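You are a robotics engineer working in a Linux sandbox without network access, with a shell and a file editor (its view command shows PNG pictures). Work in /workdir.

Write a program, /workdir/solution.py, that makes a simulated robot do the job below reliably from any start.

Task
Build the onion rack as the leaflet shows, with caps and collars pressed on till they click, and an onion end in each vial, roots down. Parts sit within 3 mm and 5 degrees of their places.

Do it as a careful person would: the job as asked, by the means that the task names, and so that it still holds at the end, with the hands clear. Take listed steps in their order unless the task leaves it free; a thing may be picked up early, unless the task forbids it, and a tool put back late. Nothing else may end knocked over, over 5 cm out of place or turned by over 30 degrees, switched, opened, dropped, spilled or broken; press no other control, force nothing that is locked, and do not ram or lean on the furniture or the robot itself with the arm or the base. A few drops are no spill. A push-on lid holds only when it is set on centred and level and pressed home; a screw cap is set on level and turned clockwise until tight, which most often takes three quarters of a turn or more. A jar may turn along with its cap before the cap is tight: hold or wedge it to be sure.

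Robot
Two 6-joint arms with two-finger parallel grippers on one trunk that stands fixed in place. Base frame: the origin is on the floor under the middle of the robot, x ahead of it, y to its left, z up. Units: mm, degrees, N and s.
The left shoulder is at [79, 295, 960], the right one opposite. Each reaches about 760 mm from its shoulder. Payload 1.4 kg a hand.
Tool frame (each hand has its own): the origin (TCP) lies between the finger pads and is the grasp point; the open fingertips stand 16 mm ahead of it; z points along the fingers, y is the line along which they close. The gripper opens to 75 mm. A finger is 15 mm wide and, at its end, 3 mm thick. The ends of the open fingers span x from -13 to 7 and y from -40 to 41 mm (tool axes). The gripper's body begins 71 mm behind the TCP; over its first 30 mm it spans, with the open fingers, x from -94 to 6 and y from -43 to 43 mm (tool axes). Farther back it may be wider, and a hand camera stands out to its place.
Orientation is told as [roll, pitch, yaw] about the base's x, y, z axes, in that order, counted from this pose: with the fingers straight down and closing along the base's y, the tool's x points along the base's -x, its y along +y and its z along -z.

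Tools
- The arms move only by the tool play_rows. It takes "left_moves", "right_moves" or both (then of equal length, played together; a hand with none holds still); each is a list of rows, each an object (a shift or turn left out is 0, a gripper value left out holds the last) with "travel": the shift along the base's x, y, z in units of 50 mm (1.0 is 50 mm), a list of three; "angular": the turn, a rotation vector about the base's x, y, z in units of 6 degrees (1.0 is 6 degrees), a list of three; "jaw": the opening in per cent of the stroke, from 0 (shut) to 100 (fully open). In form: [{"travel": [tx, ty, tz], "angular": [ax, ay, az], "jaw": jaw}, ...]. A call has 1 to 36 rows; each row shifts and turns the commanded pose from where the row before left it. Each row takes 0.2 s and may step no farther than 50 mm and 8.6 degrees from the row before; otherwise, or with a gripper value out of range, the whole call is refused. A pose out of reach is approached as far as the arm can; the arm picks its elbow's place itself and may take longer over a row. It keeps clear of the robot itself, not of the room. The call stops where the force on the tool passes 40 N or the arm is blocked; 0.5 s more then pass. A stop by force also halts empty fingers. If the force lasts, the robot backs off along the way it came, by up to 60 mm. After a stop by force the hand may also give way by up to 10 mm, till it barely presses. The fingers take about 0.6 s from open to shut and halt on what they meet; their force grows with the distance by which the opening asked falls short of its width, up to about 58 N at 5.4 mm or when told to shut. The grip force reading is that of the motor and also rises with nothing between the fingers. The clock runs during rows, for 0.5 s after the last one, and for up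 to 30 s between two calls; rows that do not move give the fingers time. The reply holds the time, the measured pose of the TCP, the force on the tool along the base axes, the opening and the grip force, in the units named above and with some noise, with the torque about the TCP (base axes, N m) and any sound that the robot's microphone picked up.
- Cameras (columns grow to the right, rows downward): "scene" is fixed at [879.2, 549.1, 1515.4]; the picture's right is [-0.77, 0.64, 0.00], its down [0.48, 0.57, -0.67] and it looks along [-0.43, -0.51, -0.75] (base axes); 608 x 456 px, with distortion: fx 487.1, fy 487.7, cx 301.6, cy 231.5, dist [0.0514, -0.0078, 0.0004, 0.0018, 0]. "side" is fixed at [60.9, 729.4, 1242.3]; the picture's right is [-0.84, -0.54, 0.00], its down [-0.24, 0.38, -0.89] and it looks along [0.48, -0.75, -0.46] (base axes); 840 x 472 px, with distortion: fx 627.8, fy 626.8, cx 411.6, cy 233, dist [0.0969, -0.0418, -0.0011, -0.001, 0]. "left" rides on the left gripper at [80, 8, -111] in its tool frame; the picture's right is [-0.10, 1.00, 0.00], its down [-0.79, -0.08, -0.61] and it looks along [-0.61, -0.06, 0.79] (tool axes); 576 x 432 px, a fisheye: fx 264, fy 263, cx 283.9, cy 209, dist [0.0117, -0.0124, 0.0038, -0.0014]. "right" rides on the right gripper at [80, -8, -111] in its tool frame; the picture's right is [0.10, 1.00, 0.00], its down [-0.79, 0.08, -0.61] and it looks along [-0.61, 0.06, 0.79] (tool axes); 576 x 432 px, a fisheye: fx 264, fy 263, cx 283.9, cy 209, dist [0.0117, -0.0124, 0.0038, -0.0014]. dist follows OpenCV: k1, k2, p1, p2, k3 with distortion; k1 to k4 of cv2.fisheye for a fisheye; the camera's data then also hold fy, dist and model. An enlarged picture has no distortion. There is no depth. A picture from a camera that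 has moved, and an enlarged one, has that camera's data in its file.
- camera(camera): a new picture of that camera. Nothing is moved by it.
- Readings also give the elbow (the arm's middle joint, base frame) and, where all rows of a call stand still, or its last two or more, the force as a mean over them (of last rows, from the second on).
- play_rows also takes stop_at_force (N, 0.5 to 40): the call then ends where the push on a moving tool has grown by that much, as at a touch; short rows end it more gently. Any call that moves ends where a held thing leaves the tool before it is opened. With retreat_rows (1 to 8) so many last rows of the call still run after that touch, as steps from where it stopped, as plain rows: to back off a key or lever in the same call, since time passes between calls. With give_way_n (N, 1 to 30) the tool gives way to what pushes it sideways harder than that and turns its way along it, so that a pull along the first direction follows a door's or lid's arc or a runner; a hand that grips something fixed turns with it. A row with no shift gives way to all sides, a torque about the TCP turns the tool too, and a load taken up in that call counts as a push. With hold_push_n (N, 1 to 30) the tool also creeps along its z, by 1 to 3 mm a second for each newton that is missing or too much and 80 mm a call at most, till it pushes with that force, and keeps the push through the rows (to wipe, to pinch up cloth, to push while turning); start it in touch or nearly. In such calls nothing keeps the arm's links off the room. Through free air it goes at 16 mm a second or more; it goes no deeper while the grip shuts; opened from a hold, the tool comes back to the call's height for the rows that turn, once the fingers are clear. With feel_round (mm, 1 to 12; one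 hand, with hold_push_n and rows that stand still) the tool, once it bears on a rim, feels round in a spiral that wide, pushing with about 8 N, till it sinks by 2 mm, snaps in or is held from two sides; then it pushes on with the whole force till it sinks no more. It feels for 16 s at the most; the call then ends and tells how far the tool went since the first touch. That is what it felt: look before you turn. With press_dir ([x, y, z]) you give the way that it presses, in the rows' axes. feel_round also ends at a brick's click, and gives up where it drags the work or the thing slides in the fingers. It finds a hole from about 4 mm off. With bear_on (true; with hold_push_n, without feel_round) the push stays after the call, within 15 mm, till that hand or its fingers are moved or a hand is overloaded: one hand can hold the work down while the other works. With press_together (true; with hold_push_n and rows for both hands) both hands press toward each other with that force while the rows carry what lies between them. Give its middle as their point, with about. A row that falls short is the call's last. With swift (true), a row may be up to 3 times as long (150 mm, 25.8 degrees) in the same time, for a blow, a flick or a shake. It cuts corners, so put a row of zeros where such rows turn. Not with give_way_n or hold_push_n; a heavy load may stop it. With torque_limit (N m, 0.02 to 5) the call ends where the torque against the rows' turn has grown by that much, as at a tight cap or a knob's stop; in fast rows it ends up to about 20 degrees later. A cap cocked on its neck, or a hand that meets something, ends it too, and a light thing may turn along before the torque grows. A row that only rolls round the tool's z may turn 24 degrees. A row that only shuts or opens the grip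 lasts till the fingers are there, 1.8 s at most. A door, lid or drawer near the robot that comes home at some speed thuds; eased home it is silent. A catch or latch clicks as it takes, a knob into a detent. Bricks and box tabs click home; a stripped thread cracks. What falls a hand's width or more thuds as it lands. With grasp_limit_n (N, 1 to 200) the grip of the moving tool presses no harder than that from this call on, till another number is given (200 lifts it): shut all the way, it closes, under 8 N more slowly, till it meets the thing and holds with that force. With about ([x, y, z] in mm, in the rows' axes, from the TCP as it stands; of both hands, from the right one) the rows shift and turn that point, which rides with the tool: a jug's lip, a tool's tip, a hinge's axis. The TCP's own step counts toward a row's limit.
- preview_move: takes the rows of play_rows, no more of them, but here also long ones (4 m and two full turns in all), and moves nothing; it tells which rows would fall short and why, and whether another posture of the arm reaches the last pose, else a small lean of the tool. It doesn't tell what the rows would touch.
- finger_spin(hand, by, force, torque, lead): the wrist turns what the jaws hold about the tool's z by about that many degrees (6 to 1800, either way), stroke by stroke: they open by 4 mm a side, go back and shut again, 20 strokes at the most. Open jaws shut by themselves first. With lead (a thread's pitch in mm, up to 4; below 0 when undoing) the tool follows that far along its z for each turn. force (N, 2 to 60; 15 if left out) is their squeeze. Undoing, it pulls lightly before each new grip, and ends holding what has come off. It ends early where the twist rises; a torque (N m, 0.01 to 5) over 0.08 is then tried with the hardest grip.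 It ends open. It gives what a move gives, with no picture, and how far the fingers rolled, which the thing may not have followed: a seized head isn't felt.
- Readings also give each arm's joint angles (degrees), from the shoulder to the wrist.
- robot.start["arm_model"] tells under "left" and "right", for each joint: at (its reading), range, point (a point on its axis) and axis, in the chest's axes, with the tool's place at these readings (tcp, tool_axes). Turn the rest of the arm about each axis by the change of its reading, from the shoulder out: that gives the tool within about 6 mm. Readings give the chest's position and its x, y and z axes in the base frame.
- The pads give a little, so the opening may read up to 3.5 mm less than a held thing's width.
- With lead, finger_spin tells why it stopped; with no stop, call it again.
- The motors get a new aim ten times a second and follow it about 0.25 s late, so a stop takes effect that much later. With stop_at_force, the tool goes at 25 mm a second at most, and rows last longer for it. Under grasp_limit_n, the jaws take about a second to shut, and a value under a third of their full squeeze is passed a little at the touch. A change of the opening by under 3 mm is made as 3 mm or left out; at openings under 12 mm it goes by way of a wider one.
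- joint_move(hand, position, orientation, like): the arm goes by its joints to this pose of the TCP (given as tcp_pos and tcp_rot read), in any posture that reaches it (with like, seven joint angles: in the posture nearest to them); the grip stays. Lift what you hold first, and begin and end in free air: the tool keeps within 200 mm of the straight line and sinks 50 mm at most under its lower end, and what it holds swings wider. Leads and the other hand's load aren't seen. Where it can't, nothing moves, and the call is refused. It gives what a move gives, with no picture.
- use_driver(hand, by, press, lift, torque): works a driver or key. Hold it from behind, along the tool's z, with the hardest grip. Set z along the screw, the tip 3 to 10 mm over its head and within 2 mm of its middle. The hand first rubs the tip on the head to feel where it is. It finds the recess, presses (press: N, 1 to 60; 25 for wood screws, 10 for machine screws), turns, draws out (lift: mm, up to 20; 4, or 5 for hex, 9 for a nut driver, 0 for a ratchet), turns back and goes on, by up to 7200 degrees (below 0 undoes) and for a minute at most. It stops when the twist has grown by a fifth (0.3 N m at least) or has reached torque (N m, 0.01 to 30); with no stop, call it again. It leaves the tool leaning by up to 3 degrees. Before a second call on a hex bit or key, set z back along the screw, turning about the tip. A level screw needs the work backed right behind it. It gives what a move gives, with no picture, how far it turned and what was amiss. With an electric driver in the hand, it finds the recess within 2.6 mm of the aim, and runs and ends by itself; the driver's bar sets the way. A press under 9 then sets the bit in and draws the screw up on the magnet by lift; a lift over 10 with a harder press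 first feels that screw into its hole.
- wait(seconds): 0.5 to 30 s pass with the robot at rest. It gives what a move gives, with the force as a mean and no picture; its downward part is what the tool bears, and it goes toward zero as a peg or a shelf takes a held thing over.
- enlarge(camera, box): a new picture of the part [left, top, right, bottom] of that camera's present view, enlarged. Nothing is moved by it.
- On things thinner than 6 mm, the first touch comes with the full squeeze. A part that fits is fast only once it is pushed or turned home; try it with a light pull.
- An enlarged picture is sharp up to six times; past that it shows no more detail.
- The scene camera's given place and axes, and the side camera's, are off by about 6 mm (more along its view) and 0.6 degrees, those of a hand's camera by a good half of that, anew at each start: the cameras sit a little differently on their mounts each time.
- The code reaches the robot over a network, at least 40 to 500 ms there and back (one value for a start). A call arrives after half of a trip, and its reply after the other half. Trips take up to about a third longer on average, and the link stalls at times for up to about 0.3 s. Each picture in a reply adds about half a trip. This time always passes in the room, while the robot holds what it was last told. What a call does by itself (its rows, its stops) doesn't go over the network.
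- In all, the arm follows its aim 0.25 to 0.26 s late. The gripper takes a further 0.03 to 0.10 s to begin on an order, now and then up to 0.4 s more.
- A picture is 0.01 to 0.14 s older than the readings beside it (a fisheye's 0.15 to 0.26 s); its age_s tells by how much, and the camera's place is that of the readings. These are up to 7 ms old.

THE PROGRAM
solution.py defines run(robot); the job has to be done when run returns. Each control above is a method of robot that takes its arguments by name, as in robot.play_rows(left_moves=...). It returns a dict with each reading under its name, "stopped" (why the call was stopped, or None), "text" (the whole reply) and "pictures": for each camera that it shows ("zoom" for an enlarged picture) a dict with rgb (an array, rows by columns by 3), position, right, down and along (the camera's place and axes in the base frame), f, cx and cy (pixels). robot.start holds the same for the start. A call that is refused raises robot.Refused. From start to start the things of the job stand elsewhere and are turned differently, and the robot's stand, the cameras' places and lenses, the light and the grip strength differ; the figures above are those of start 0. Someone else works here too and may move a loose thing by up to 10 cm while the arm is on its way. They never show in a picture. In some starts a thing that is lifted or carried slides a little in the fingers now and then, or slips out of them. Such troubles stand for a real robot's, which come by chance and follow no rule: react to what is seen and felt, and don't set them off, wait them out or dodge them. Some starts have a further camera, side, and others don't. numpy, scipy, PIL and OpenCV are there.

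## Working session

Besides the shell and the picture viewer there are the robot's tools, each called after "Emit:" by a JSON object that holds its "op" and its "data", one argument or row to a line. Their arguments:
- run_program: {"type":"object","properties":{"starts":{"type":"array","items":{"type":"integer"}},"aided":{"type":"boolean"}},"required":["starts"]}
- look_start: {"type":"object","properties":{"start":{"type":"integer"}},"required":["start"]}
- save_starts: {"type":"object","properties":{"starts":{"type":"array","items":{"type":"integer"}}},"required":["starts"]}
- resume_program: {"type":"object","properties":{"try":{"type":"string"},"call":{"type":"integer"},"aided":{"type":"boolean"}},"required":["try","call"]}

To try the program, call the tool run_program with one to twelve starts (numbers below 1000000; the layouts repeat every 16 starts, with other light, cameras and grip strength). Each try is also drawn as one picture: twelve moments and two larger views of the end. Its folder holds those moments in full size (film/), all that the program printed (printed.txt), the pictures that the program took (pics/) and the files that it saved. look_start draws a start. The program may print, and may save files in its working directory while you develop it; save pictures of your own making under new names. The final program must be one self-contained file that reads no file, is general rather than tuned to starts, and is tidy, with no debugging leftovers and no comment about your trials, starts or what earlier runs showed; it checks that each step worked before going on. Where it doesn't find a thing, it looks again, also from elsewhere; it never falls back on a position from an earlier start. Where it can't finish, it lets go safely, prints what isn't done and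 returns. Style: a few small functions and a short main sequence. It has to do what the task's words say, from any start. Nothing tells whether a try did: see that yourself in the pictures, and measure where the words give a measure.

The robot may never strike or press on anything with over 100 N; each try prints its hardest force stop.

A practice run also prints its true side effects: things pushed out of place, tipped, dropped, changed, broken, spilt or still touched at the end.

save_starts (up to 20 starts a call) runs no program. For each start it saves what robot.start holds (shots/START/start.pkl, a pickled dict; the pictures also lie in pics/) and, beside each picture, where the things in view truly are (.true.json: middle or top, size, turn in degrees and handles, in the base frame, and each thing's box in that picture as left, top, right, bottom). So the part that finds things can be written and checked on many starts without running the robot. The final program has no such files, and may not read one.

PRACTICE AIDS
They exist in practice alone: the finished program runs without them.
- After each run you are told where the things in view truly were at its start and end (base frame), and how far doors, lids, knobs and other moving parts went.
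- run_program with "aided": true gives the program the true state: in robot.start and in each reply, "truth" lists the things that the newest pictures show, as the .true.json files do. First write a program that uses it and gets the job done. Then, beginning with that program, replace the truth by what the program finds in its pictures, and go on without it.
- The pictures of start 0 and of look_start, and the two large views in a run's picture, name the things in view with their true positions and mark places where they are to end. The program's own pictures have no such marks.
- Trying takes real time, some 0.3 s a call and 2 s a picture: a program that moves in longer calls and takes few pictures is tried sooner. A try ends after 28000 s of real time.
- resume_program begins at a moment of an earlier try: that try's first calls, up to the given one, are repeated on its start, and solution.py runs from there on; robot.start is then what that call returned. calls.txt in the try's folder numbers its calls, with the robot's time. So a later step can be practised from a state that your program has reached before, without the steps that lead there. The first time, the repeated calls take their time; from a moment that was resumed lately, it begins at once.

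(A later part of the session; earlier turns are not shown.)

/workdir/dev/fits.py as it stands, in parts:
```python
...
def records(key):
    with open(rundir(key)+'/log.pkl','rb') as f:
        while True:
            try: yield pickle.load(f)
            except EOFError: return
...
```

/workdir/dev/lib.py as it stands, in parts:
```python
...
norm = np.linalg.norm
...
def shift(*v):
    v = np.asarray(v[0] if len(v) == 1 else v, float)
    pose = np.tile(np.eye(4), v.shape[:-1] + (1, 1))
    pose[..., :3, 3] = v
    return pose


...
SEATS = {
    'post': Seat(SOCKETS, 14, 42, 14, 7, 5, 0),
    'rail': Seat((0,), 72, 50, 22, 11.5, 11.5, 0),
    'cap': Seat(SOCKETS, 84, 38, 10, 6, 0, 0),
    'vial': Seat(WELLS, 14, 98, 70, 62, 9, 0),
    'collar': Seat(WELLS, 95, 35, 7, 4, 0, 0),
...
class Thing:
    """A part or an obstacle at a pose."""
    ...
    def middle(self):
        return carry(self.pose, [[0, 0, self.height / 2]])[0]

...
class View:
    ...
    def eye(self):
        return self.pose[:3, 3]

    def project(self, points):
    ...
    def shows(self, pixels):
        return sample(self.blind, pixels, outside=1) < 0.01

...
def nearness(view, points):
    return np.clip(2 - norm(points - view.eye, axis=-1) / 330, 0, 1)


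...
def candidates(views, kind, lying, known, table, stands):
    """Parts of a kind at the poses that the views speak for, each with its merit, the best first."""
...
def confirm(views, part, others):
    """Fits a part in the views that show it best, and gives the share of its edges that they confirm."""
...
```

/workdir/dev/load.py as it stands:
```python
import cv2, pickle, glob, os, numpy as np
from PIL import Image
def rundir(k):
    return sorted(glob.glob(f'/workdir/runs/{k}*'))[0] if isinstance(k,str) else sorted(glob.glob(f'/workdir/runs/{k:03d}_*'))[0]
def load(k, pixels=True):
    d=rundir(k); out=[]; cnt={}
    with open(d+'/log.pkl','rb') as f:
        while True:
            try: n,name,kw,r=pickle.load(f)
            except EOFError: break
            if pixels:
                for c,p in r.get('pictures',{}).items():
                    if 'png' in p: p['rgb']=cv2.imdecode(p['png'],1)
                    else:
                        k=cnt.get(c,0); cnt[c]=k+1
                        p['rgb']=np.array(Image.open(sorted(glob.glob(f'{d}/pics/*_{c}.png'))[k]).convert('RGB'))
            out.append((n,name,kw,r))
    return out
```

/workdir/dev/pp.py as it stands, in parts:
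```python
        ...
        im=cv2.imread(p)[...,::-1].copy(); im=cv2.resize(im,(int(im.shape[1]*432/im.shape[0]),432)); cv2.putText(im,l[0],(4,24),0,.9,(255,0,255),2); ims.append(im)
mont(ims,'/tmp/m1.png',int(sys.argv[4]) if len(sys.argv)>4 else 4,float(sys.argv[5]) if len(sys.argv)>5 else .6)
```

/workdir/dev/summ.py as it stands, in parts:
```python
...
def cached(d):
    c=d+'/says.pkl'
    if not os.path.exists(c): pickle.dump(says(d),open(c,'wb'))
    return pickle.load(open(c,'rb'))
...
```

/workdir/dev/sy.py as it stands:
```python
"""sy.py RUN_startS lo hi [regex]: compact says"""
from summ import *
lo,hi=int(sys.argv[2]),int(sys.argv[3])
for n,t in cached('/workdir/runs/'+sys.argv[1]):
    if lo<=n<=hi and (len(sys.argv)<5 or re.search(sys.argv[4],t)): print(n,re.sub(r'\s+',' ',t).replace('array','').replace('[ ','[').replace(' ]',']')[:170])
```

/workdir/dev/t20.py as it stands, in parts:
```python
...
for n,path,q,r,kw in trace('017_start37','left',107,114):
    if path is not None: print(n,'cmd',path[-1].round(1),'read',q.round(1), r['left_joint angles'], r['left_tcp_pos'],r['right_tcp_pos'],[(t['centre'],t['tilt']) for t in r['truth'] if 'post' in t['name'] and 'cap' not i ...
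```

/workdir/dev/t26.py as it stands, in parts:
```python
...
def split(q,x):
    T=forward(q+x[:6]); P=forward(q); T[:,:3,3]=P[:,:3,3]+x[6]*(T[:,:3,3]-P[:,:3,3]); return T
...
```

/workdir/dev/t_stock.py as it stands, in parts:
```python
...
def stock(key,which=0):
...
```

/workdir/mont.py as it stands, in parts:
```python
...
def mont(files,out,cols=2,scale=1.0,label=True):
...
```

Emit:
{"op": "run_program", "data": {
  "starts": [248,264,254,270,245,249,243,247,241,251,253,304],
  "aided": true
}}

```text
start 248: the program ran to its end; ended at 1205 s after 543 calls; force stops 0; side effects: none; picture: runs/043_start248/film.png
truly, at the start (base frame, mm): slate base middle [515.0, -61.0, 754.0], turned -89.0 degrees; square post middle [428.0, 24.0, 780.0], turned -13.0 degrees; square post middle [401.0, 107.0, 780.0], turned -15.0 degrees; vial rail middle [617.0, -97.0, 758.0], turned -91.0 degrees; growing vial middle [351.0, 302.0, 784.0], turned 76.0 degrees; green onion end middle [581.0, -302.0, 759.0], turned -89.0 degrees; growing vial middle [339.0, 146.0, 784.0], turned -111.0 degrees; green onion end middle [581.0, -342.0, 759.0], turned -89.0 degrees; growing vial middle [555.0, 262.0, 784.0], turned 97.0 degrees; green onion end middle [581.0, -382.0, 759.0], turned -89.0 degrees; growing vial middle [438.0, 207.0, 784.0], turned 148.0 degrees; green onion end middle [582.0, -422.0, 759.0], turned -89.0 degrees; post cap middle [531.0, 169.0, 749.0], turned -61.0 degrees; post cap middle [592.0, 107.0, 749.0], turned 100.0 degrees; vial collar middle [428.0, -108.0, 749.0], turned 73.0 degrees; vial collar middle [423.0, -204.0, 749.0], turned 104.0 degrees
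truly, at the end (base frame, mm): slate base middle [515.0, -61.0, 754.0], turned -89.0 degrees; square post middle [517.0, -193.0, 794.0], turned -88.0 degrees; square post middle [513.0, 71.0, 794.0], turned 1.0 degrees; vial rail middle [515.0, -61.0, 818.0], turned -89.0 degrees; growing vial middle [516.0, -146.0, 798.0], turned 53.0 degrees; green onion end middle [513.0, 23.0, 826.0], turned -66.0 degrees; growing vial middle [515.0, -88.0, 798.0], turned -143.0 degrees; green onion end middle [513.0, -33.0, 826.0], turned -75.0 degrees; growing vial middle [514.0, 23.0, 798.0], turned 57.0 degrees; green onion end middle [516.0, -144.0, 826.0], turned -151.0 degrees; growing vial middle [515.0, -33.0, 798.0], turned 125.0 degrees; green onion end middle [514.0, -87.0, 826.0], turned -128.0 degrees; post cap middle [513.0, 71.0, 833.0], turned -90.0 degrees; post cap middle [517.0, -193.0, 833.0], turned 102.0 degrees; vial collar middle [514.0, 23.0, 845.0], turned 104.0 degrees; vial collar middle [516.0, -146.0, 845.0], turned 119.0 degrees
The rack is built.

start 264: the program ran to its end; ended at 1197 s after 585 calls; force stops 0; side effects: none; picture: runs/043_start264/film.png
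truly, at the start (base frame, mm): slate base middle [515.0, -61.0, 754.0], turned -89.0 degrees; square post middle [428.0, 24.0, 780.0], turned -13.0 degrees; square post middle [401.0, 107.0, 780.0], turned -15.0 degrees; vial rail middle [617.0, -97.0, 758.0], turned -91.0 degrees; growing vial middle [351.0, 302.0, 784.0], turned 76.0 degrees; green onion end middle [581.0, -302.0, 759.0], turned -89.0 degrees; growing vial middle [339.0, 146.0, 784.0], turned -111.0 degrees; green onion end middle [581.0, -342.0, 759.0], turned -89.0 degrees; growing vial middle [555.0, 262.0, 784.0], turned 97.0 degrees; green onion end middle [581.0, -382.0, 759.0], turned -89.0 degrees; growing vial middle [438.0, 207.0, 784.0], turned 148.0 degrees; green onion end middle [582.0, -422.0, 759.0], turned -89.0 degrees; post cap middle [531.0, 169.0, 749.0], turned -61.0 degrees; post cap middle [592.0, 107.0, 749.0], turned 100.0 degrees; vial collar middle [428.0, -108.0, 749.0], turned 73.0 degrees; vial collar middle [423.0, -204.0, 749.0], turned 104.0 degrees
truly, at the end (base frame, mm): slate base middle [515.0, -61.0, 754.0], turned -89.0 degrees; square post middle [517.0, -193.0, 794.0], turned -89.0 degrees; square post middle [513.0, 71.0, 794.0], turned 1.0 degrees; vial rail middle [515.0, -61.0, 818.0], turned -89.0 degrees; growing vial middle [516.0, -145.0, 798.0], turned 51.0 degrees; green onion end middle [514.0, 23.0, 826.0], turned -70.0 degrees; growing vial middle [515.0, -89.0, 798.0], turned -143.0 degrees; green onion end middle [516.0, -33.0, 826.0], turned -74.0 degrees; growing vial middle [514.0, 23.0, 798.0], turned 55.0 degrees; green onion end middle [517.0, -146.0, 826.0], turned -152.0 degrees; growing vial middle [514.0, -34.0, 798.0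], turned 111.0 degrees; green onion end middle [515.0, -90.0, 826.0], turned -126.0 degrees; post cap middle [513.0, 71.0, 833.0], turned -90.0 degrees; post cap middle [517.0, -193.0, 833.0], turned 102.0 degrees; vial collar middle [514.0, 23.0, 845.0], turned 102.0 degrees; vial collar middle [516.0, -145.0, 845.0], turned 117.0 degrees
The rack is built.

start 254: the program ran to its end; ended at 964 s after 473 calls; force stops 0; side effects: none; picture: runs/043_start254/film.png
truly, at the start (base frame, mm): slate base middle [462.0, -95.0, 754.0], turned 95.0 degrees; square post middle [527.0, 219.0, 780.0], turned -2.0 degrees; square post middle [368.0, 40.0, 780.0], turned 171.0 degrees; vial rail middle [638.0, -103.0, 758.0], turned -89.0 degrees; growing vial middle [356.0, 309.0, 784.0], turned 100.0 degrees; green onion end middle [524.0, -336.0, 759.0], turned -124.0 degrees; growing vial middle [335.0, 125.0, 784.0], turned -64.0 degrees; green onion end middle [502.0, -370.0, 759.0], turned -124.0 degrees; growing vial middle [385.0, 247.0, 784.0], turned -82.0 degrees; green onion end middle [479.0, -403.0, 759.0], turned -124.0 degrees; growing vial middle [497.0, 124.0, 784.0], turned -168.0 degrees; green onion end middle [457.0, -436.0, 759.0], turned -124.0 degrees; post cap middle [544.0, 115.0, 749.0], turned 90.0 degrees; post cap middle [635.0, 148.0, 749.0], turned 133.0 degrees; vial collar middle [349.0, -241.0, 749.0], turned 19.0 degrees; vial collar middle [325.0, -486.0, 749.0], turned 158.0 degrees
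truly, at the end (base frame, mm): slate base middle [462.0, -95.0, 754.0], turned 95.0 degrees; square post middle [450.0, 36.0, 794.0], turned 5.0 degrees; square post middle [475.0, -227.0, 794.0], turned 95.0 degrees; vial rail middle [462.0, -96.0, 818.0], turned -85.0 degrees; growing vial middle [470.0, -179.0, 798.0], turned 35.0 degrees; green onion end middle [470.0, -177.0, 826.0], turned -27.0 degrees; growing vial middle [464.0, -123.0, 798.0], turned -98.0 degrees; green onion end middle [463.0, -124.0, 826.0], turned -141.0 degrees; growing vial middle [460.0, -67.0, 798.0], turned -126.0 degrees; green onion end middle [458.0, -68.0, 826.0], turned -118.0 degrees; growing vial middle [454.0, -11.0, 798.0], turned 170.0 degrees; green onion end middle [456.0, -12.0, 826.0], turned -107.0 degrees; post cap middle [475.0, -227.0, 833.0], turned 45.0 degrees; post cap middle [450.0, 36.0, 833.0], turned 118.0 degrees; vial collar middle [464.0, -123.0, 845.0], turned 33.0 degrees; vial collar middle [470.0, -179.0, 845.0], turned -156.0 degrees
The rack is built.

start 270: the program ran to its end; ended at 1007 s after 489 calls; force stops 0; side effects: none; picture: runs/043_start270/film.png
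truly, at the start (base frame, mm): slate base middle [462.0, -95.0, 754.0], turned 95.0 degrees; square post middle [527.0, 219.0, 780.0], turned -2.0 degrees; square post middle [368.0, 40.0, 780.0], turned 171.0 degrees; vial rail middle [638.0, -103.0, 758.0], turned -89.0 degrees; growing vial middle [356.0, 310.0, 784.0], turned 100.0 degrees; green onion end middle [524.0, -336.0, 759.0], turned -124.0 degrees; growing vial middle [335.0, 125.0, 784.0], turned -64.0 degrees; green onion end middle [502.0, -369.0, 759.0], turned -124.0 degrees; growing vial middle [385.0, 247.0, 784.0], turned -82.0 degrees; green onion end middle [480.0, -402.0, 759.0], turned -124.0 degrees; growing vial middle [497.0, 124.0, 784.0], turned -168.0 degrees; green onion end middle [457.0, -436.0, 759.0], turned -124.0 degrees; post cap middle [544.0, 115.0, 749.0], turned 90.0 degrees; post cap middle [635.0, 148.0, 749.0], turned 133.0 degrees; vial collar middle [349.0, -241.0, 749.0], turned 19.0 degrees; vial collar middle [325.0, -486.0, 749.0], turned 158.0 degrees
truly, at the end (base frame, mm): slate base middle [462.0, -95.0, 754.0], turned 95.0 degrees; square post middle [450.0, 36.0, 794.0], turned 5.0 degrees; square post middle [475.0, -226.0, 794.0], turned 95.0 degrees; vial rail middle [462.0, -96.0, 818.0], turned -85.0 degrees; growing vial middle [470.0, -179.0, 798.0], turned 33.0 degrees; green onion end middle [471.0, -179.0, 826.0], turned -50.0 degrees; growing vial middle [465.0, -123.0, 798.0], turned -98.0 degrees; green onion end middle [465.0, -123.0, 826.0], turned -132.0 degrees; growing vial middle [460.0, -67.0, 798.0], turned -123.0 degrees; green onion end middle [455.0, -12.0, 826.0], turned -104.0 degrees; growing vial middle [454.0, -11.0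, 798.0], turned 171.0 degrees; green onion end middle [460.0, -68.0, 826.0], turned -122.0 degrees; post cap middle [475.0, -226.0, 833.0], turned 45.0 degrees; post cap middle [450.0, 36.0, 833.0], turned 81.0 degrees; vial collar middle [465.0, -123.0, 845.0], turned 47.0 degrees; vial collar middle [470.0, -179.0, 845.0], turned -157.0 degrees
Looking again: the cap is not where it was seen.
The rack is built.

start 245: the program ran to its end; ended at 1103 s after 531 calls; force stops 0; side effects: none; picture: runs/043_start245/film.png
truly, at the start (base frame, mm): slate base middle [553.0, -54.0, 754.0], turned -96.0 degrees; square post middle [365.0, 12.0, 780.0], turned -158.0 degrees; square post middle [401.0, 169.0, 780.0], turned -149.0 degrees; vial rail middle [669.0, -17.0, 758.0], turned -86.0 degrees; growing vial middle [433.0, 358.0, 784.0], turned -54.0 degrees; green onion end middle [588.0, -258.0, 759.0], turned -90.0 degrees; growing vial middle [457.0, 268.0, 784.0], turned -100.0 degrees; green onion end middle [588.0, -298.0, 759.0], turned -90.0 degrees; growing vial middle [530.0, 283.0, 784.0], turned -86.0 degrees; green onion end middle [588.0, -338.0, 759.0], turned -90.0 degrees; growing vial middle [624.0, 253.0, 784.0], turned 49.0 degrees; green onion end middle [588.0, -378.0, 759.0], turned -90.0 degrees; post cap middle [550.0, 173.0, 749.0], turned -147.0 degrees; post cap middle [616.0, 178.0, 749.0], turned -44.0 degrees; vial collar middle [443.0, -175.0, 749.0], turned -137.0 degrees; vial collar middle [629.0, -486.0, 749.0], turned -112.0 degrees
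truly, at the end (base frame, mm): slate base middle [553.0, -54.0, 754.0], turned -96.0 degrees; square post middle [539.0, -186.0, 794.0], turned 174.0 degrees; square post middle [567.0, 76.0, 794.0], turned -96.0 degrees; vial rail middle [553.0, -55.0, 818.0], turned -96.0 degrees; growing vial middle [545.0, -139.0, 798.0], turned -72.0 degrees; green onion end middle [547.0, -138.0, 826.0], turned -77.0 degrees; growing vial middle [551.0, -82.0, 798.0], turned -129.0 degrees; green onion end middle [563.0, 30.0, 827.0], turned -72.0 degrees; growing vial middle [562.0, 29.0, 798.0], turned -124.0 degrees; green onion end middle [558.0, -27.0, 826.0], turned -97.0 degrees; growing vial middle [556.0, -27.0, 798.0], turned 21.0 degrees; green onion end middle [551.0, -83.0, 827.0], turned -82.0 degrees; post cap middle [567.0, 76.0, 833.0], turned -155.0 degrees; post cap middle [539.0, -186.0, 833.0], turned -79.0 degrees; vial collar middle [556.0, -27.0, 845.0], turned -114.0 degrees; vial collar middle [562.0, 29.0, 845.0], turned -18.0 degrees
The rack is built.

start 249: the program ran to its end; ended at 1467 s after 731 calls; force stops 0; side effects: none; picture: runs/043_start249/film.png
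truly, at the start (base frame, mm): slate base middle [410.0, 12.0, 754.0], turned -89.0 degrees; square post middle [782.0, 214.0, 780.0], turned 64.0 degrees; square post middle [545.0, 229.0, 780.0], turned -36.0 degrees; vial rail middle [565.0, 34.0, 758.0], turned -87.0 degrees; growing vial middle [287.0, 384.0, 784.0], turned -91.0 degrees; green onion end middle [459.0, -205.0, 759.0], turned -72.0 degrees; growing vial middle [301.0, 250.0, 784.0], turned 63.0 degrees; green onion end middle [472.0, -243.0, 759.0], turned -72.0 degrees; growing vial middle [436.0, 373.0, 784.0], turned -23.0 degrees; green onion end middle [485.0, -281.0, 759.0], turned -72.0 degrees; growing vial middle [415.0, 297.0, 784.0], turned -151.0 degrees; green onion end middle [497.0, -319.0, 759.0], turned -72.0 degrees; post cap middle [496.0, 178.0, 749.0], turned -68.0 degrees; post cap middle [638.0, 257.0, 749.0], turned -152.0 degrees; vial collar middle [528.0, -407.0, 749.0], turned 177.0 degrees; vial collar middle [312.0, 81.0, 749.0], turned -81.0 degrees
truly, at the end (base frame, mm): slate base middle [410.0, 12.0, 754.0], turned -89.0 degrees; square post middle [412.0, -120.0, 794.0], turned -89.0 degrees; square post middle [407.0, 144.0, 794.0], turned 1.0 degrees; vial rail middle [410.0, 11.0, 818.0], turned -89.0 degrees; growing vial middle [411.0, -16.0, 798.0], turned -180.0 degrees; green onion end middle [459.0, -205.0, 759.0], turned -72.0 degrees; growing vial middle [410.0, 40.0, 798.0], turned 24.0 degrees; green onion end middle [472.0, -243.0, 759.0], turned -72.0 degrees; growing vial middle [358.0, 382.0, 756.0], turned -89.0 degrees; green onion end middle [485.0, -281.0, 759.0], turned -72.0 degrees; growing vial middle [409.0, 96.0, 798.0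], turned 170.0 degrees; green onion end middle [497.0, -319.0, 759.0], turned -72.0 degrees; post cap middle [407.0, 144.0, 833.0], turned -76.0 degrees; post cap middle [412.0, -120.0, 833.0], turned 169.0 degrees; vial collar middle [528.0, -407.0, 749.0], turned 177.0 degrees; vial collar middle [312.0, 81.0, 749.0], turned -81.0 degrees
Looking again: the post does not go into its place.
Looking again: no loose vial is to be seen.
Looking again: no loose vial is to be seen.
Looking again: no loose vial is to be seen.
Looking again: no loose vial is to be seen.
Looking again: no loose vial is to be seen.
Looking again: no loose vial is to be seen.
Looking again: no loose vial is to be seen.
Looking again: no loose vial is to be seen.
Looking again: no loose vial is to be seen.
Looking again: no loose vial is to be seen.
Looking again: no loose vial is to be seen.
Looking again: no loose vial is to be seen.
Looking again: no loose vial is to be seen.
Looking again: no loose vial is to be seen.
Looking again: no loose vial is to be seen.
Not done, because not every vial could be put in. Still to be put in: 1 x vial, 4 x collar, 4 x onion.

start 243: the program ran to its end; ended at 1265 s after 552 calls; force stops 0; side effects: none; picture: runs/043_start243/film.png
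truly, at the start (base frame, mm): slate base middle [483.0, -128.0, 754.0], turned -92.0 degrees; square post middle [401.0, -80.0, 780.0], turned 170.0 degrees; square post middle [650.0, 217.0, 780.0], turned 99.0 degrees; vial rail middle [611.0, -86.0, 758.0], turned 94.0 degrees; growing vial middle [351.0, 276.0, 784.0], turned -133.0 degrees; green onion end middle [588.0, -384.0, 759.0], turned -91.0 degrees; growing vial middle [355.0, 56.0, 784.0], turned -64.0 degrees; green onion end middle [587.0, -424.0, 759.0], turned -91.0 degrees; growing vial middle [390.0, 163.0, 784.0], turned 159.0 degrees; green onion end middle [586.0, -464.0, 759.0], turned -91.0 degrees; growing vial middle [452.0, 159.0, 784.0], turned 176.0 degrees; green onion end middle [585.0, -504.0, 759.0], turned -91.0 degrees; post cap middle [523.0, 117.0, 749.0], turned 87.0 degrees; post cap middle [707.0, 156.0, 749.0], turned 95.0 degrees; vial collar middle [474.0, -534.0, 749.0], turned -103.0 degrees; vial collar middle [461.0, -407.0, 749.0], turned -41.0 degrees
truly, at the end (base frame, mm): slate base middle [483.0, -128.0, 754.0], turned -92.0 degrees; square post middle [479.0, -259.0, 794.0], turned 178.0 degrees; square post middle [488.0, 5.0, 794.0], turned 88.0 degrees; vial rail middle [483.0, -128.0, 818.0], turned 88.0 degrees; growing vial middle [481.0, -212.0, 798.0], turned 173.0 degrees; green onion end middle [483.0, -154.0, 826.0], turned -151.0 degrees; growing vial middle [483.0, -156.0, 798.0], turned -98.0 degrees; green onion end middle [485.0, -99.0, 826.0], turned -150.0 degrees; growing vial middle [484.0, -100.0, 798.0], turned 134.0 degrees; green onion end middle [487.0, -44.0, 826.0], turned -142.0 degrees; growing vial middle [486.0, -44.0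, 798.0], turned 158.0 degrees; green onion end middle [483.0, -212.0, 827.0], turned -134.0 degrees; post cap middle [488.0, 5.0, 833.0], turned 97.0 degrees; post cap middle [479.0, -259.0, 833.0], turned 51.0 degrees; vial collar middle [484.0, -100.0, 845.0], turned -46.0 degrees; vial collar middle [481.0, -212.0, 845.0], turned -13.0 degrees
The rack is built.

start 247: the program ran to its end; ended at 925 s after 486 calls; force stops 0; side effects: none; picture: runs/043_start247/film.png
truly, at the start (base frame, mm): slate base middle [459.0, 18.0, 754.0], turned -100.0 degrees; square post middle [303.0, 427.0, 780.0], turned 152.0 degrees; square post middle [408.0, 214.0, 780.0], turned -46.0 degrees; vial rail middle [589.0, 1.0, 758.0], turned -83.0 degrees; growing vial middle [350.0, 266.0, 784.0], turned -59.0 degrees; green onion end middle [538.0, -209.0, 759.0], turned -90.0 degrees; growing vial middle [427.0, 294.0, 784.0], turned -64.0 degrees; green onion end middle [538.0, -249.0, 759.0], turned -90.0 degrees; growing vial middle [489.0, 414.0, 784.0], turned -113.0 degrees; green onion end middle [538.0, -289.0, 759.0], turned -90.0 degrees; growing vial middle [636.0, 208.0, 784.0], turned 46.0 degrees; green onion end middle [538.0, -329.0, 759.0], turned -90.0 degrees; post cap middle [554.0, 214.0, 749.0], turned 92.0 degrees; post cap middle [705.0, 283.0, 749.0], turned 160.0 degrees; vial collar middle [387.0, -403.0, 749.0], turned -17.0 degrees; vial collar middle [366.0, -263.0, 749.0], turned -101.0 degrees
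truly, at the end (base frame, mm): slate base middle [459.0, 18.0, 754.0], turned -100.0 degrees; square post middle [436.0, -112.0, 794.0], turned 170.0 degrees; square post middle [481.0, 148.0, 794.0], turned -10.0 degrees; vial rail middle [458.0, 17.0, 818.0], turned -100.0 degrees; growing vial middle [464.0, 46.0, 798.0], turned -96.0 degrees; green onion end middle [442.0, -65.0, 826.0], turned -116.0 degrees; growing vial middle [473.0, 101.0, 798.0], turned -94.0 degrees; green onion end middle [453.0, -10.0, 826.0], turned -128.0 degrees; growing vial middle [454.0, -10.0, 798.0], turned 179.0 degrees; green onion end middle [472.0, 99.0, 826.0], turned -94.0 degrees; growing vial middle [444.0, -65.0, 798.0], turned 2.0 degrees; green onion end middle [464.0, 45.0, 827.0], turned -115.0 degrees; post cap middle [481.0, 148.0, 833.0], turned 72.0 degrees; post cap middle [436.0, -112.0, 833.0], turned 111.0 degrees; vial collar middle [444.0, -65.0, 845.0], turned 33.0 degrees; vial collar middle [454.0, -10.0, 845.0], turned -66.0 degrees
The rack is built.

start 241: the program ran to its end; ended at 1045 s after 458 calls; force stops 0; side effects: none; picture: runs/043_start241/film.png
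truly, at the start (base frame, mm): slate base middle [424.0, -93.0, 754.0], turned -92.0 degrees; square post middle [339.0, 47.0, 780.0], turned 41.0 degrees; square post middle [731.0, 236.0, 780.0], turned -31.0 degrees; vial rail middle [573.0, -65.0, 758.0], turned -83.0 degrees; growing vial middle [282.0, 286.0, 784.0], turned 29.0 degrees; green onion end middle [451.0, -315.0, 759.0], turned -70.0 degrees; growing vial middle [375.0, 158.0, 784.0], turned -76.0 degrees; green onion end middle [465.0, -352.0, 759.0], turned -70.0 degrees; growing vial middle [310.0, 207.0, 784.0], turned -112.0 degrees; green onion end middle [478.0, -390.0, 759.0], turned -70.0 degrees; growing vial middle [466.0, 192.0, 784.0], turned -117.0 degrees; green onion end middle [492.0, -427.0, 759.0], turned -70.0 degrees; post cap middle [500.0, 96.0, 749.0], turned 82.0 degrees; post cap middle [592.0, 151.0, 749.0], turned -53.0 degrees; vial collar middle [476.0, -536.0, 749.0], turned 23.0 degrees; vial collar middle [603.0, -314.0, 749.0], turned -73.0 degrees
truly, at the end (base frame, mm): slate base middle [424.0, -93.0, 754.0], turned -92.0 degrees; square post middle [420.0, -225.0, 794.0], turned -2.0 degrees; square post middle [429.0, 39.0, 794.0], turned -2.0 degrees; vial rail middle [424.0, -93.0, 818.0], turned -92.0 degrees; growing vial middle [421.0, -177.0, 798.0], turned 6.0 degrees; green onion end middle [428.0, -10.0, 826.0], turned -96.0 degrees; growing vial middle [426.0, -65.0, 798.0], turned -100.0 degrees; green onion end middle [423.0, -66.0, 826.0], turned -94.0 degrees; growing vial middle [424.0, -121.0, 798.0], turned -143.0 degrees; green onion end middle [425.0, -121.0, 826.0], turned -131.0 degrees; growing vial middle [427.0, -9.0, 798.0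], turned -145.0 degrees; green onion end middle [423.0, -179.0, 826.0], turned 6.0 degrees; post cap middle [429.0, 39.0, 833.0], turned 60.0 degrees; post cap middle [420.0, -225.0, 833.0], turned -106.0 degrees; vial collar middle [424.0, -121.0, 845.0], turned 141.0 degrees; vial collar middle [426.0, -65.0, 845.0], turned -39.0 degrees
The rack is built.

start 251: the program ran to its end; ended at 1131 s after 473 calls; force stops 0; side effects: none; picture: runs/043_start251/film.png
truly, at the start (base frame, mm): slate base middle [396.0, 55.0, 754.0], turned 108.0 degrees; square post middle [552.0, 11.0, 780.0], turned 16.0 degrees; square post middle [610.0, 358.0, 780.0], turned 147.0 degrees; vial rail middle [617.0, -30.0, 758.0], turned -90.0 degrees; growing vial middle [328.0, 341.0, 784.0], turned 146.0 degrees; green onion end middle [477.0, -223.0, 759.0], turned -100.0 degrees; growing vial middle [406.0, 276.0, 784.0], turned -113.0 degrees; green onion end middle [470.0, -262.0, 759.0], turned -100.0 degrees; growing vial middle [483.0, 363.0, 784.0], turned -64.0 degrees; green onion end middle [464.0, -302.0, 759.0], turned -100.0 degrees; growing vial middle [530.0, 220.0, 784.0], turned -88.0 degrees; green onion end middle [457.0, -341.0, 759.0], turned -100.0 degrees; post cap middle [604.0, 251.0, 749.0], turned -119.0 degrees; post cap middle [537.0, 164.0, 749.0], turned 100.0 degrees; vial collar middle [340.0, -289.0, 749.0], turned -154.0 degrees; vial collar middle [431.0, -456.0, 749.0], turned 166.0 degrees
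truly, at the end (base frame, mm): slate base middle [396.0, 55.0, 754.0], turned 108.0 degrees; square post middle [437.0, -71.0, 794.0], turned 18.0 degrees; square post middle [356.0, 180.0, 794.0], turned -162.0 degrees; vial rail middle [396.0, 55.0, 818.0], turned -72.0 degrees; growing vial middle [388.0, 82.0, 798.0], turned 101.0 degrees; green onion end middle [422.0, -24.0, 826.0], turned -111.0 degrees; growing vial middle [370.0, 135.0, 798.0], turned -146.0 degrees; green onion end middle [406.0, 30.0, 826.0], turned -109.0 degrees; growing vial middle [405.0, 29.0, 798.0], turned -116.0 degrees; green onion end middle [389.0, 82.0, 826.0], turned -55.0 degrees; growing vial middle [422.0, -25.0, 798.0], turned -119.0 degrees; green onion end middle [371.0, 134.0, 826.0], turned -60.0 degrees; post cap middle [437.0, -71.0, 833.0], turned -160.0 degrees; post cap middle [356.0, 180.0, 833.0], turned 139.0 degrees; vial collar middle [370.0, 135.0, 845.0], turned -40.0 degrees; vial collar middle [388.0, 82.0, 845.0], turned -126.0 degrees
The rack is built.

start 253: the program ran to its end; ended at 1194 s after 554 calls; force stops 0; side effects: none; picture: runs/043_start253/film.png
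truly, at the start (base frame, mm): slate base middle [513.0, -101.0, 754.0], turned 78.0 degrees; square post middle [570.0, 195.0, 780.0], turned -35.0 degrees; square post middle [674.0, 234.0, 780.0], turned 151.0 degrees; vial rail middle [671.0, -71.0, 758.0], turned -90.0 degrees; growing vial middle [395.0, 319.0, 784.0], turned -87.0 degrees; green onion end middle [552.0, -335.0, 759.0], turned -96.0 degrees; growing vial middle [497.0, 116.0, 784.0], turned -60.0 degrees; green onion end middle [548.0, -375.0, 759.0], turned -96.0 degrees; growing vial middle [481.0, 268.0, 784.0], turned -176.0 degrees; green onion end middle [544.0, -414.0, 759.0], turned -96.0 degrees; growing vial middle [500.0, 208.0, 784.0], turned 67.0 degrees; green onion end middle [539.0, -454.0, 759.0], turned -96.0 degrees; post cap middle [650.0, 168.0, 749.0], turned -51.0 degrees; post cap middle [634.0, 115.0, 749.0], turned 92.0 degrees; vial collar middle [426.0, -461.0, 749.0], turned -14.0 degrees; vial collar middle [392.0, -235.0, 749.0], turned 102.0 degrees
truly, at the end (base frame, mm): slate base middle [513.0, -100.0, 754.0], turned 78.0 degrees; square post middle [542.0, 29.0, 794.0], turned -12.0 degrees; square post middle [486.0, -229.0, 794.0], turned 168.0 degrees; vial rail middle [513.0, -100.0, 818.0], turned -102.0 degrees; growing vial middle [496.0, -183.0, 798.0], turned -93.0 degrees; green onion end middle [519.0, -73.0, 826.0], turned -126.0 degrees; growing vial middle [531.0, -18.0, 798.0], turned -74.0 degrees; green onion end middle [508.0, -127.0, 826.0], turned -147.0 degrees; growing vial middle [508.0, -128.0, 798.0], turned 142.0 degrees; green onion end middle [494.0, -181.0, 827.0], turned -154.0 degrees; growing vial middle [519.0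, -73.0, 798.0], turned 45.0 degrees; green onion end middle [528.0, -18.0, 827.0], turned -84.0 degrees; post cap middle [486.0, -229.0, 833.0], turned -62.0 degrees; post cap middle [542.0, 29.0, 833.0], turned 79.0 degrees; vial collar middle [508.0, -128.0, 845.0], turned 78.0 degrees; vial collar middle [496.0, -182.0, 845.0], turned 117.0 degrees
Looking again: the collar is not where it was seen.
The rack is built.

start 304: the program ran to its end; ended at 1064 s after 549 calls; force stops 0; side effects: none; picture: runs/043_start304/film.png
truly, at the start (base frame, mm): slate base middle [530.0, -42.0, 754.0], turned -85.0 degrees; square post middle [412.0, 254.0, 780.0], turned -178.0 degrees; square post middle [413.0, -72.0, 780.0], turned -63.0 degrees; vial rail middle [686.0, 40.0, 758.0], turned -96.0 degrees; growing vial middle [402.0, 308.0, 784.0], turned -152.0 degrees; green onion end middle [566.0, -311.0, 759.0], turned -66.0 degrees; growing vial middle [415.0, 102.0, 784.0], turned -112.0 degrees; green onion end middle [583.0, -347.0, 759.0], turned -66.0 degrees; growing vial middle [594.0, 347.0, 784.0], turned -93.0 degrees; green onion end middle [599.0, -383.0, 759.0], turned -66.0 degrees; growing vial middle [523.0, 196.0, 784.0], turned 36.0 degrees; green onion end middle [616.0, -420.0, 759.0], turned -66.0 degrees; post cap middle [508.0, 300.0, 749.0], turned -124.0 degrees; post cap middle [772.0, 238.0, 749.0], turned -21.0 degrees; vial collar middle [419.0, -3.0, 749.0], turned -123.0 degrees; vial collar middle [429.0, -215.0, 749.0], turned -176.0 degrees
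truly, at the end (base frame, mm): slate base middle [530.0, -42.0, 754.0], turned -85.0 degrees; square post middle [519.0, 89.0, 794.0], turned -85.0 degrees; square post middle [542.0, -174.0, 794.0], turned -85.0 degrees; vial rail middle [530.0, -42.0, 818.0], turned -85.0 degrees; growing vial middle [537.0, -126.0, 798.0], turned 115.0 degrees; green onion end middle [524.0, 39.0, 826.0], turned -79.0 degrees; growing vial middle [533.0, -71.0, 798.0], turned -139.0 degrees; green onion end middle [528.0, -16.0, 826.0], turned -79.0 degrees; growing vial middle [528.0, -15.0, 798.0], turned -141.0 degrees; green onion end middle [532.0, -72.0, 826.0], turned -99.0 degrees; growing vial middle [523.0, 41.0, 798.0], turned 13.0 degrees; green onion end middle [539.0, -126.0, 826.0], turned -128.0 degrees; post cap middle [519.0, 89.0, 833.0], turned -165.0 degrees; post cap middle [542.0, -174.0, 833.0], turned -65.0 degrees; vial collar middle [523.0, 41.0, 845.0], turned -108.0 degrees; vial collar middle [533.0, -71.0, 845.0], turned -152.0 degrees
Looking again: the rail cannot be put in as it now sits in the hand.
The rack is built.
```

```bash
cd /workdir; cd dev; export OMP_NUM_THREADS=1 OPENBLAS_NUM_THREADS=1; python sy.py 043_start249 60 190 | cut -c1-165 | head -42; cat > t90.py <<'EOF'
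"""t90.py KEY word: when a kind of thing changes its true place"""
from fits import *
seen={}
for n,name,kw,r in records(sys.argv[1]):
    if name=='note': continue
    T=sorted((*np.round(t['centre']).astype(int).tolist(),int(t['tilt'])) for t in r.get('truth',[]) if sys.argv[2] in t['name'])
    new=[t for t in T if not any(norm(np.subtract(t,s))<4 for s in seen)]
    for t in T: seen[t]=n
    if new: print(n,name,[k[0] for k in kw if 'moves' in k],new,r.get('heard'),r.get('left_tcp_pos'),r.get('right_tcp_pos'))
    if n>int(sys.argv[3]): break
EOF
python t90.py 043_start249 'growing' 260
```

```text
62 CAL right zero [-0.3 -0.1 0.2 -2.9 2.1 -2.] offset [-8.1 -1.1 3.1 -0.1 -0.9 -0.4] foot [-3.1 -0.6 0.1 -0. 0. -0.2] shares [0.97, 0.91, 0.9, 0.97, 0.97, 0.85, 0.94
62 STOCK 15s base [408.7 9.3 754.] [] rack 1 rail[563, 31] post[544, 225] post[781, 211] cap[495, 175] cap[636, 254] collar[331, -231] collar[310, 78] collar[323, -3
62 PLAN post left final [544 225 779] -> [406 141 754] cost 0.4 pitch 15>15 hold [-1.8 0. 55.8] t=43 cpu 1
71  picked: moved [-0.8 -0.5 -0.1] share 0.84 gap 25.2 load [-0.7 0. -0.3] true (([-0.8, 0.6, -0.8]), 1)
73  sight load 0.83 [-1.9 -0. -0.2 -0.5 -0.6 0.6] rack 0.99 [-0.7 0.4 -0.] tilt 8 true (([-1.8, 0.8, -0.9]), 8)
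75  sight load 0.81 [0.1 -0. -0.1 -0. 0.3 -0.] rack 0.99 [0.3 0.4 0.3] tilt 8 true (([-1.5, 0.3, -0.5]), 7)
78  enter True h 0.4 [0.3 -0.5 0.4 0.1 0.1 -0.2] F [-1.9, 1.7, 3.2] gap 25.2 clicks 0 true (([-0.7, 1. , -0.]), 0)
79  sink True h 0.4 [0.3 -0.5 0.4 0.1 0.1 -0.2] F [-1.5, 1.7, 2.7] gap 25.2 clicks 0 true (([-0.7, 1. , -0.]), 0)
83  CHECK post 0.77 [-0.8 0.1 1.3 0.2 -0.6 0.2] true (([-0.7, 0. , -0.]), 0) calls 1 ok
83 PLAN post left final [781 211 779] -> [410 -122 754] cost 25.8 pitch 63>63 hold [-6.7 -2.4 74.6] t=141 cpu 3
91  picked: moved [0.4 0.9 -4.4] share 0.80 gap 10.7 load [-1.4 0. -0.2] true (([-1.1, -0.9, 2.2]), 1)
94  sight load 0.84 [-0.5 -0. -0.9 -1.2 -0.3 0.1] rack 0.97 [-1.6 1.1 -1.6] tilt 9 true (([1.3, 0.7, -1.5]), 9)
96  sight load 0.84 [-0.1 -0.1 -0.2 0.1 -0.2 -0.1] rack 0.95 [0.5 0.5 0.6] tilt 7 true (([0.5, 0.3, -2.]), 7)
99  enter False h 14.7 [7.6 -7.4 14.1 -1.7 -1.6 -0.2] F [-2.9, 3.3, 5.4] gap 10.7 clicks 0 true (([7.7, -4.1, 14.]), 1)
103  sight load 0.86 [2. 0.1 -3.1 -0.1 3. -0.] rack 0.97 [-0.3 -0.7 0.7] tilt 5 true (([1.1, 0.4, -1.6]), 6)
105  sight load 0.85 [-0.1 -0. 0.2 0.1 -0.1 0.] rack 0.94 [0.3 0.4 -1.] tilt 8 true (([1.1, 0.1, -1.]), 10)
108  enter False h 14.3 [5.3 -5.7 13.8 -1.3 -1.3 -0.1] F [-4.2, 3.5, 6.6] gap 10.7 clicks 0 true (([5.7, -4. , 14.]), 2)
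112  sight load 0.80 [0.8 -0.1 -1.8 0.2 1.5 -0.] rack 0.96 [-0.4 -0.4 0.9] tilt 6 true (([0.6, 0.3, -0.9]), 7)
114  sight load 0.84 [-0. 0. -0. 0. -0. -0.] rack 0.93 [-0.1 0.3 -1.2] tilt 9 true (([1. , -0.2, -1.3]), 10)
117  enter False h 14.7 [2.7 -6.3 14.2 -1.6 -0.9 -0.6] F [-4.1, 4.8, 6.7] gap 10.7 clicks 0 true (([1.7, -4. , 14.]), 0)
121  sight load 0.86 [1.6 -0.1 -3.7 0. 2.8 -0.1] rack 0.96 [0.6 0.3 1.] tilt 7 true (([1.4, 0.1, -1.9]), 7)
123  sight load 0.83 [0.2 0.1 -0.1 -0.1 -0.1 -0.] rack 0.96 [-0.5 -0.2 -1.1] tilt 8 true (([1.6, -1.1, -1.3]), 8)
126  enter False h 14.2 [0.4 -5.7 13.8 -1.6 -0.2 -0.7] F [-3.1, 6.1, 7.3] gap 10.7 clicks 0 true (([1.8, -4.1, 14.]), 1)
130  sight load 0.84 [0.5 0. -1.8 -0.6 1.4 -0.2] rack 0.95 [-0.1 -0.7 1.] tilt 6 true (([0.8, 0.1, -1.9]), 7)
132  sight load 0.83 [-0. 0. 0.1 -0. 0. 0.] rack 0.94 [0.3 0.4 -0.7] tilt 8 true (([1.3, -0.9, -0.9]), 9)
135  enter False h 14.4 [4.8 -5.6 13.9 -1.3 -1.2 -0.2] F [-3.3, 3.3, 6.8] gap 10.7 clicks 0 true (([4.7, -5. , 14.]), 2)
137 TROUBLE the post does not go into its place
166 STOCK 8s base [407.9 10.2 754.] [0.86, 0.83, 0.88, 0.89] rack 2 rail[563, 31] cap[495, 175] cap[637, 255] collar[330, -231] collar[323, -349] collar[311, 78] col
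175  set down post load 0.89 [-2.1 0.2 0.1 -0.6 -0.3 0.1] true (([2.1, 3.4, 0.]), 0)
175 PLAN post left final [450 375 780] -> [410 -121 754] cost 0.7 pitch 21>21 hold [-2.5 0. 55.5] t=324 cpu 0
183  picked: moved [3.9 3.2 0.5] share 0.83 gap 25.2 load [1.3 0. 1.8] true (([-1.6, -0.2, -0.9]), 1)
185  sight load 0.79 [-2. 0.1 -0.3 -0.6 -0.2 0.5] rack 0.93 [-0.9 -0.9 -1.1] tilt 9 true (([0.7, 1.1, -0.8]), 9)
187  sight load 0.77 [-0. -0.2 -0.4 0.4 -0.3 0.5] rack 0.91 [0.1 -0.2 -0.2] tilt 8 true (([1.4, 0.4, -1.3]), 8)
190  enter True h 2.1 [-0.2 -0.4 2. 0.1 -0.4 -0.2] F [9.3, -11.3, 3.4] gap 25.2 clicks 0 true (([-0.3, -0. , -0.]), 1)
0 start [] [(287, 384, 784, 0), (301, 250, 784, 0), (415, 297, 784, 0), (436, 373, 784, 0)] None [299.9, 257.8, 1010.8] [296.4, -407.4, 962.0]
168 play_rows ['l'] [(358, 382, 756, 90)] None [441.2, 381.0, 841.4] [273.9, -378.4, 1002.1]
```

```bash
cd /workdir/dev; export OMP_NUM_THREADS=1 OPENBLAS_NUM_THREADS=1; python - <<'EOF'
from summ import *
for n,t in cached('/workdir/runs/043_start249'):
    if t.startswith('STOCK') and n<260: print(n,t[t.index('rack'):])
EOF
cat > t91.py <<'EOF'
"""t91.py KEY which kind: redo a take_stock for one kind, print the candidates, draw the views"""
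from t_stock import *
b,views,truth=stock(sys.argv[1],int(sys.argv[2])); kind=sys.argv[3]
for n,name,kw,r in load(sys.argv[1]):
    if name=='note' and kw.get('what')=='stock':
        if [v[0] for v in kw['views']] and norm(kw['views'][0][1]-views[0].pose)<1e-6: break
things=[Thing(*t) for t in kw['things']]
known=b.rack+[t for t in things if t.kind=='leaflet']+[t for t in things[kw['rack']:] if t.kind in SEATS and t.kind!=kind]
for m,p in candidates(views,kind,False,known,b.table,[t for t in things if t.kind=='stand'])[:8]:
    a=p.middle; s=confirm(views,p,known); print('%.2f x %.2f = %.2f'%(m,s,m*s),a.round(),p.middle.round())
spot=np.array([float(x) for x in sys.argv[4].split(',')]+[740])
V=Thing(kind,shift(spot)); ims=[]
for v,rec in zip(views,kw['views']):
    px=v.project(V.skin); print(rec[0],v.eye.round(),'near %.2f'%nearness(v,spot),'shown %.2f'%v.shows(px).mean())
    im=v.rgb.copy(); cv2.circle(im,tuple(int(x) for x in px.mean(0)),40,(255,0,255),1); cv2.putText(im,str(rec[0]),(4,24),0,.8,(255,0,255),2); ims.append(im)
mont(ims,'/tmp/m1.png',4,.7)
EOF
python t91.py 043_start249 1 vial 436,373
```

```text
62 rack 1 rail[563, 31] post[544, 225] post[781, 211] cap[495, 175] cap[636, 254] collar[331, -231] collar[310, 78] collar[323, -349] collar[526, -410] onion[459, -207] onion[497, -321] onion[473, -245] onion[484, -282] vial[300, 247] vial[414, 294] vial[435, 371] vial[285, 383]
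166 rack 2 rail[563, 31] cap[495, 175] cap[637, 255] collar[330, -231] collar[323, -349] collar[311, 78] collar[525, -410] onion[459, -207] onion[485, -283] onion[472, -245] onion[499, -321] vial[300, 248] vial[286, 383] vial[414, 296]
0.56 x 0.47 = 0.26 [415. 300. 784.] [414. 295. 784.]
0.52 x 0.51 = 0.26 [287. 384. 784.] [286. 384. 784.]
0.50 x 0.60 = 0.30 [299. 252. 784.] [300. 248. 784.]
0.43 x 0.36 = 0.15 [ 639. -284.  784.] [ 643. -289.  784.]
0.39 x 0.45 = 0.18 [427. 364. 784.] [431. 369. 784.]
0.38 x 0.33 = 0.12 [ 635. -212.  784.] [ 635. -210.  784.]
0.38 x 0.36 = 0.14 [ 423. -276.  784.] [ 424. -276.  784.]
0.37 x 0.32 = 0.12 [ 639. -244.  784.] [ 636. -245.  784.]
143 [ 275.  358. 1059.] near 0.92 shown 0.69
152 [ 275. -355. 1057.] near 0.00 shown 0.04
164 [175.  27. 944.] near 0.55 shown 0.08
154 [ 275. -139. 1055.] near 0.11 shown 1.00
166 [ 283. -138. 1005.] near 0.20 shown 0.00
160 [ 169. -244. 1034.] near 0.00 shown 1.00
148 [ 317.  -97. 1049.] near 0.26 shown 1.00
156 [ 291. -198.  996.] near 0.05 shown 0.00
158 [ 298. -367.  946.] near 0.00 shown 0.00
145 [ 278.  140. 1056.] near 0.72 shown 1.00
162 [ 338. -151. 1022.] near 0.17 shown 1.00
139 [ 317.   97. 1053.] near 0.68 shown 0.25
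150 [ 362. -328. 1051.] near 0.00 shown 0.00
141 [ 360.  327. 1056.] near 1.00 shown 0.50
```

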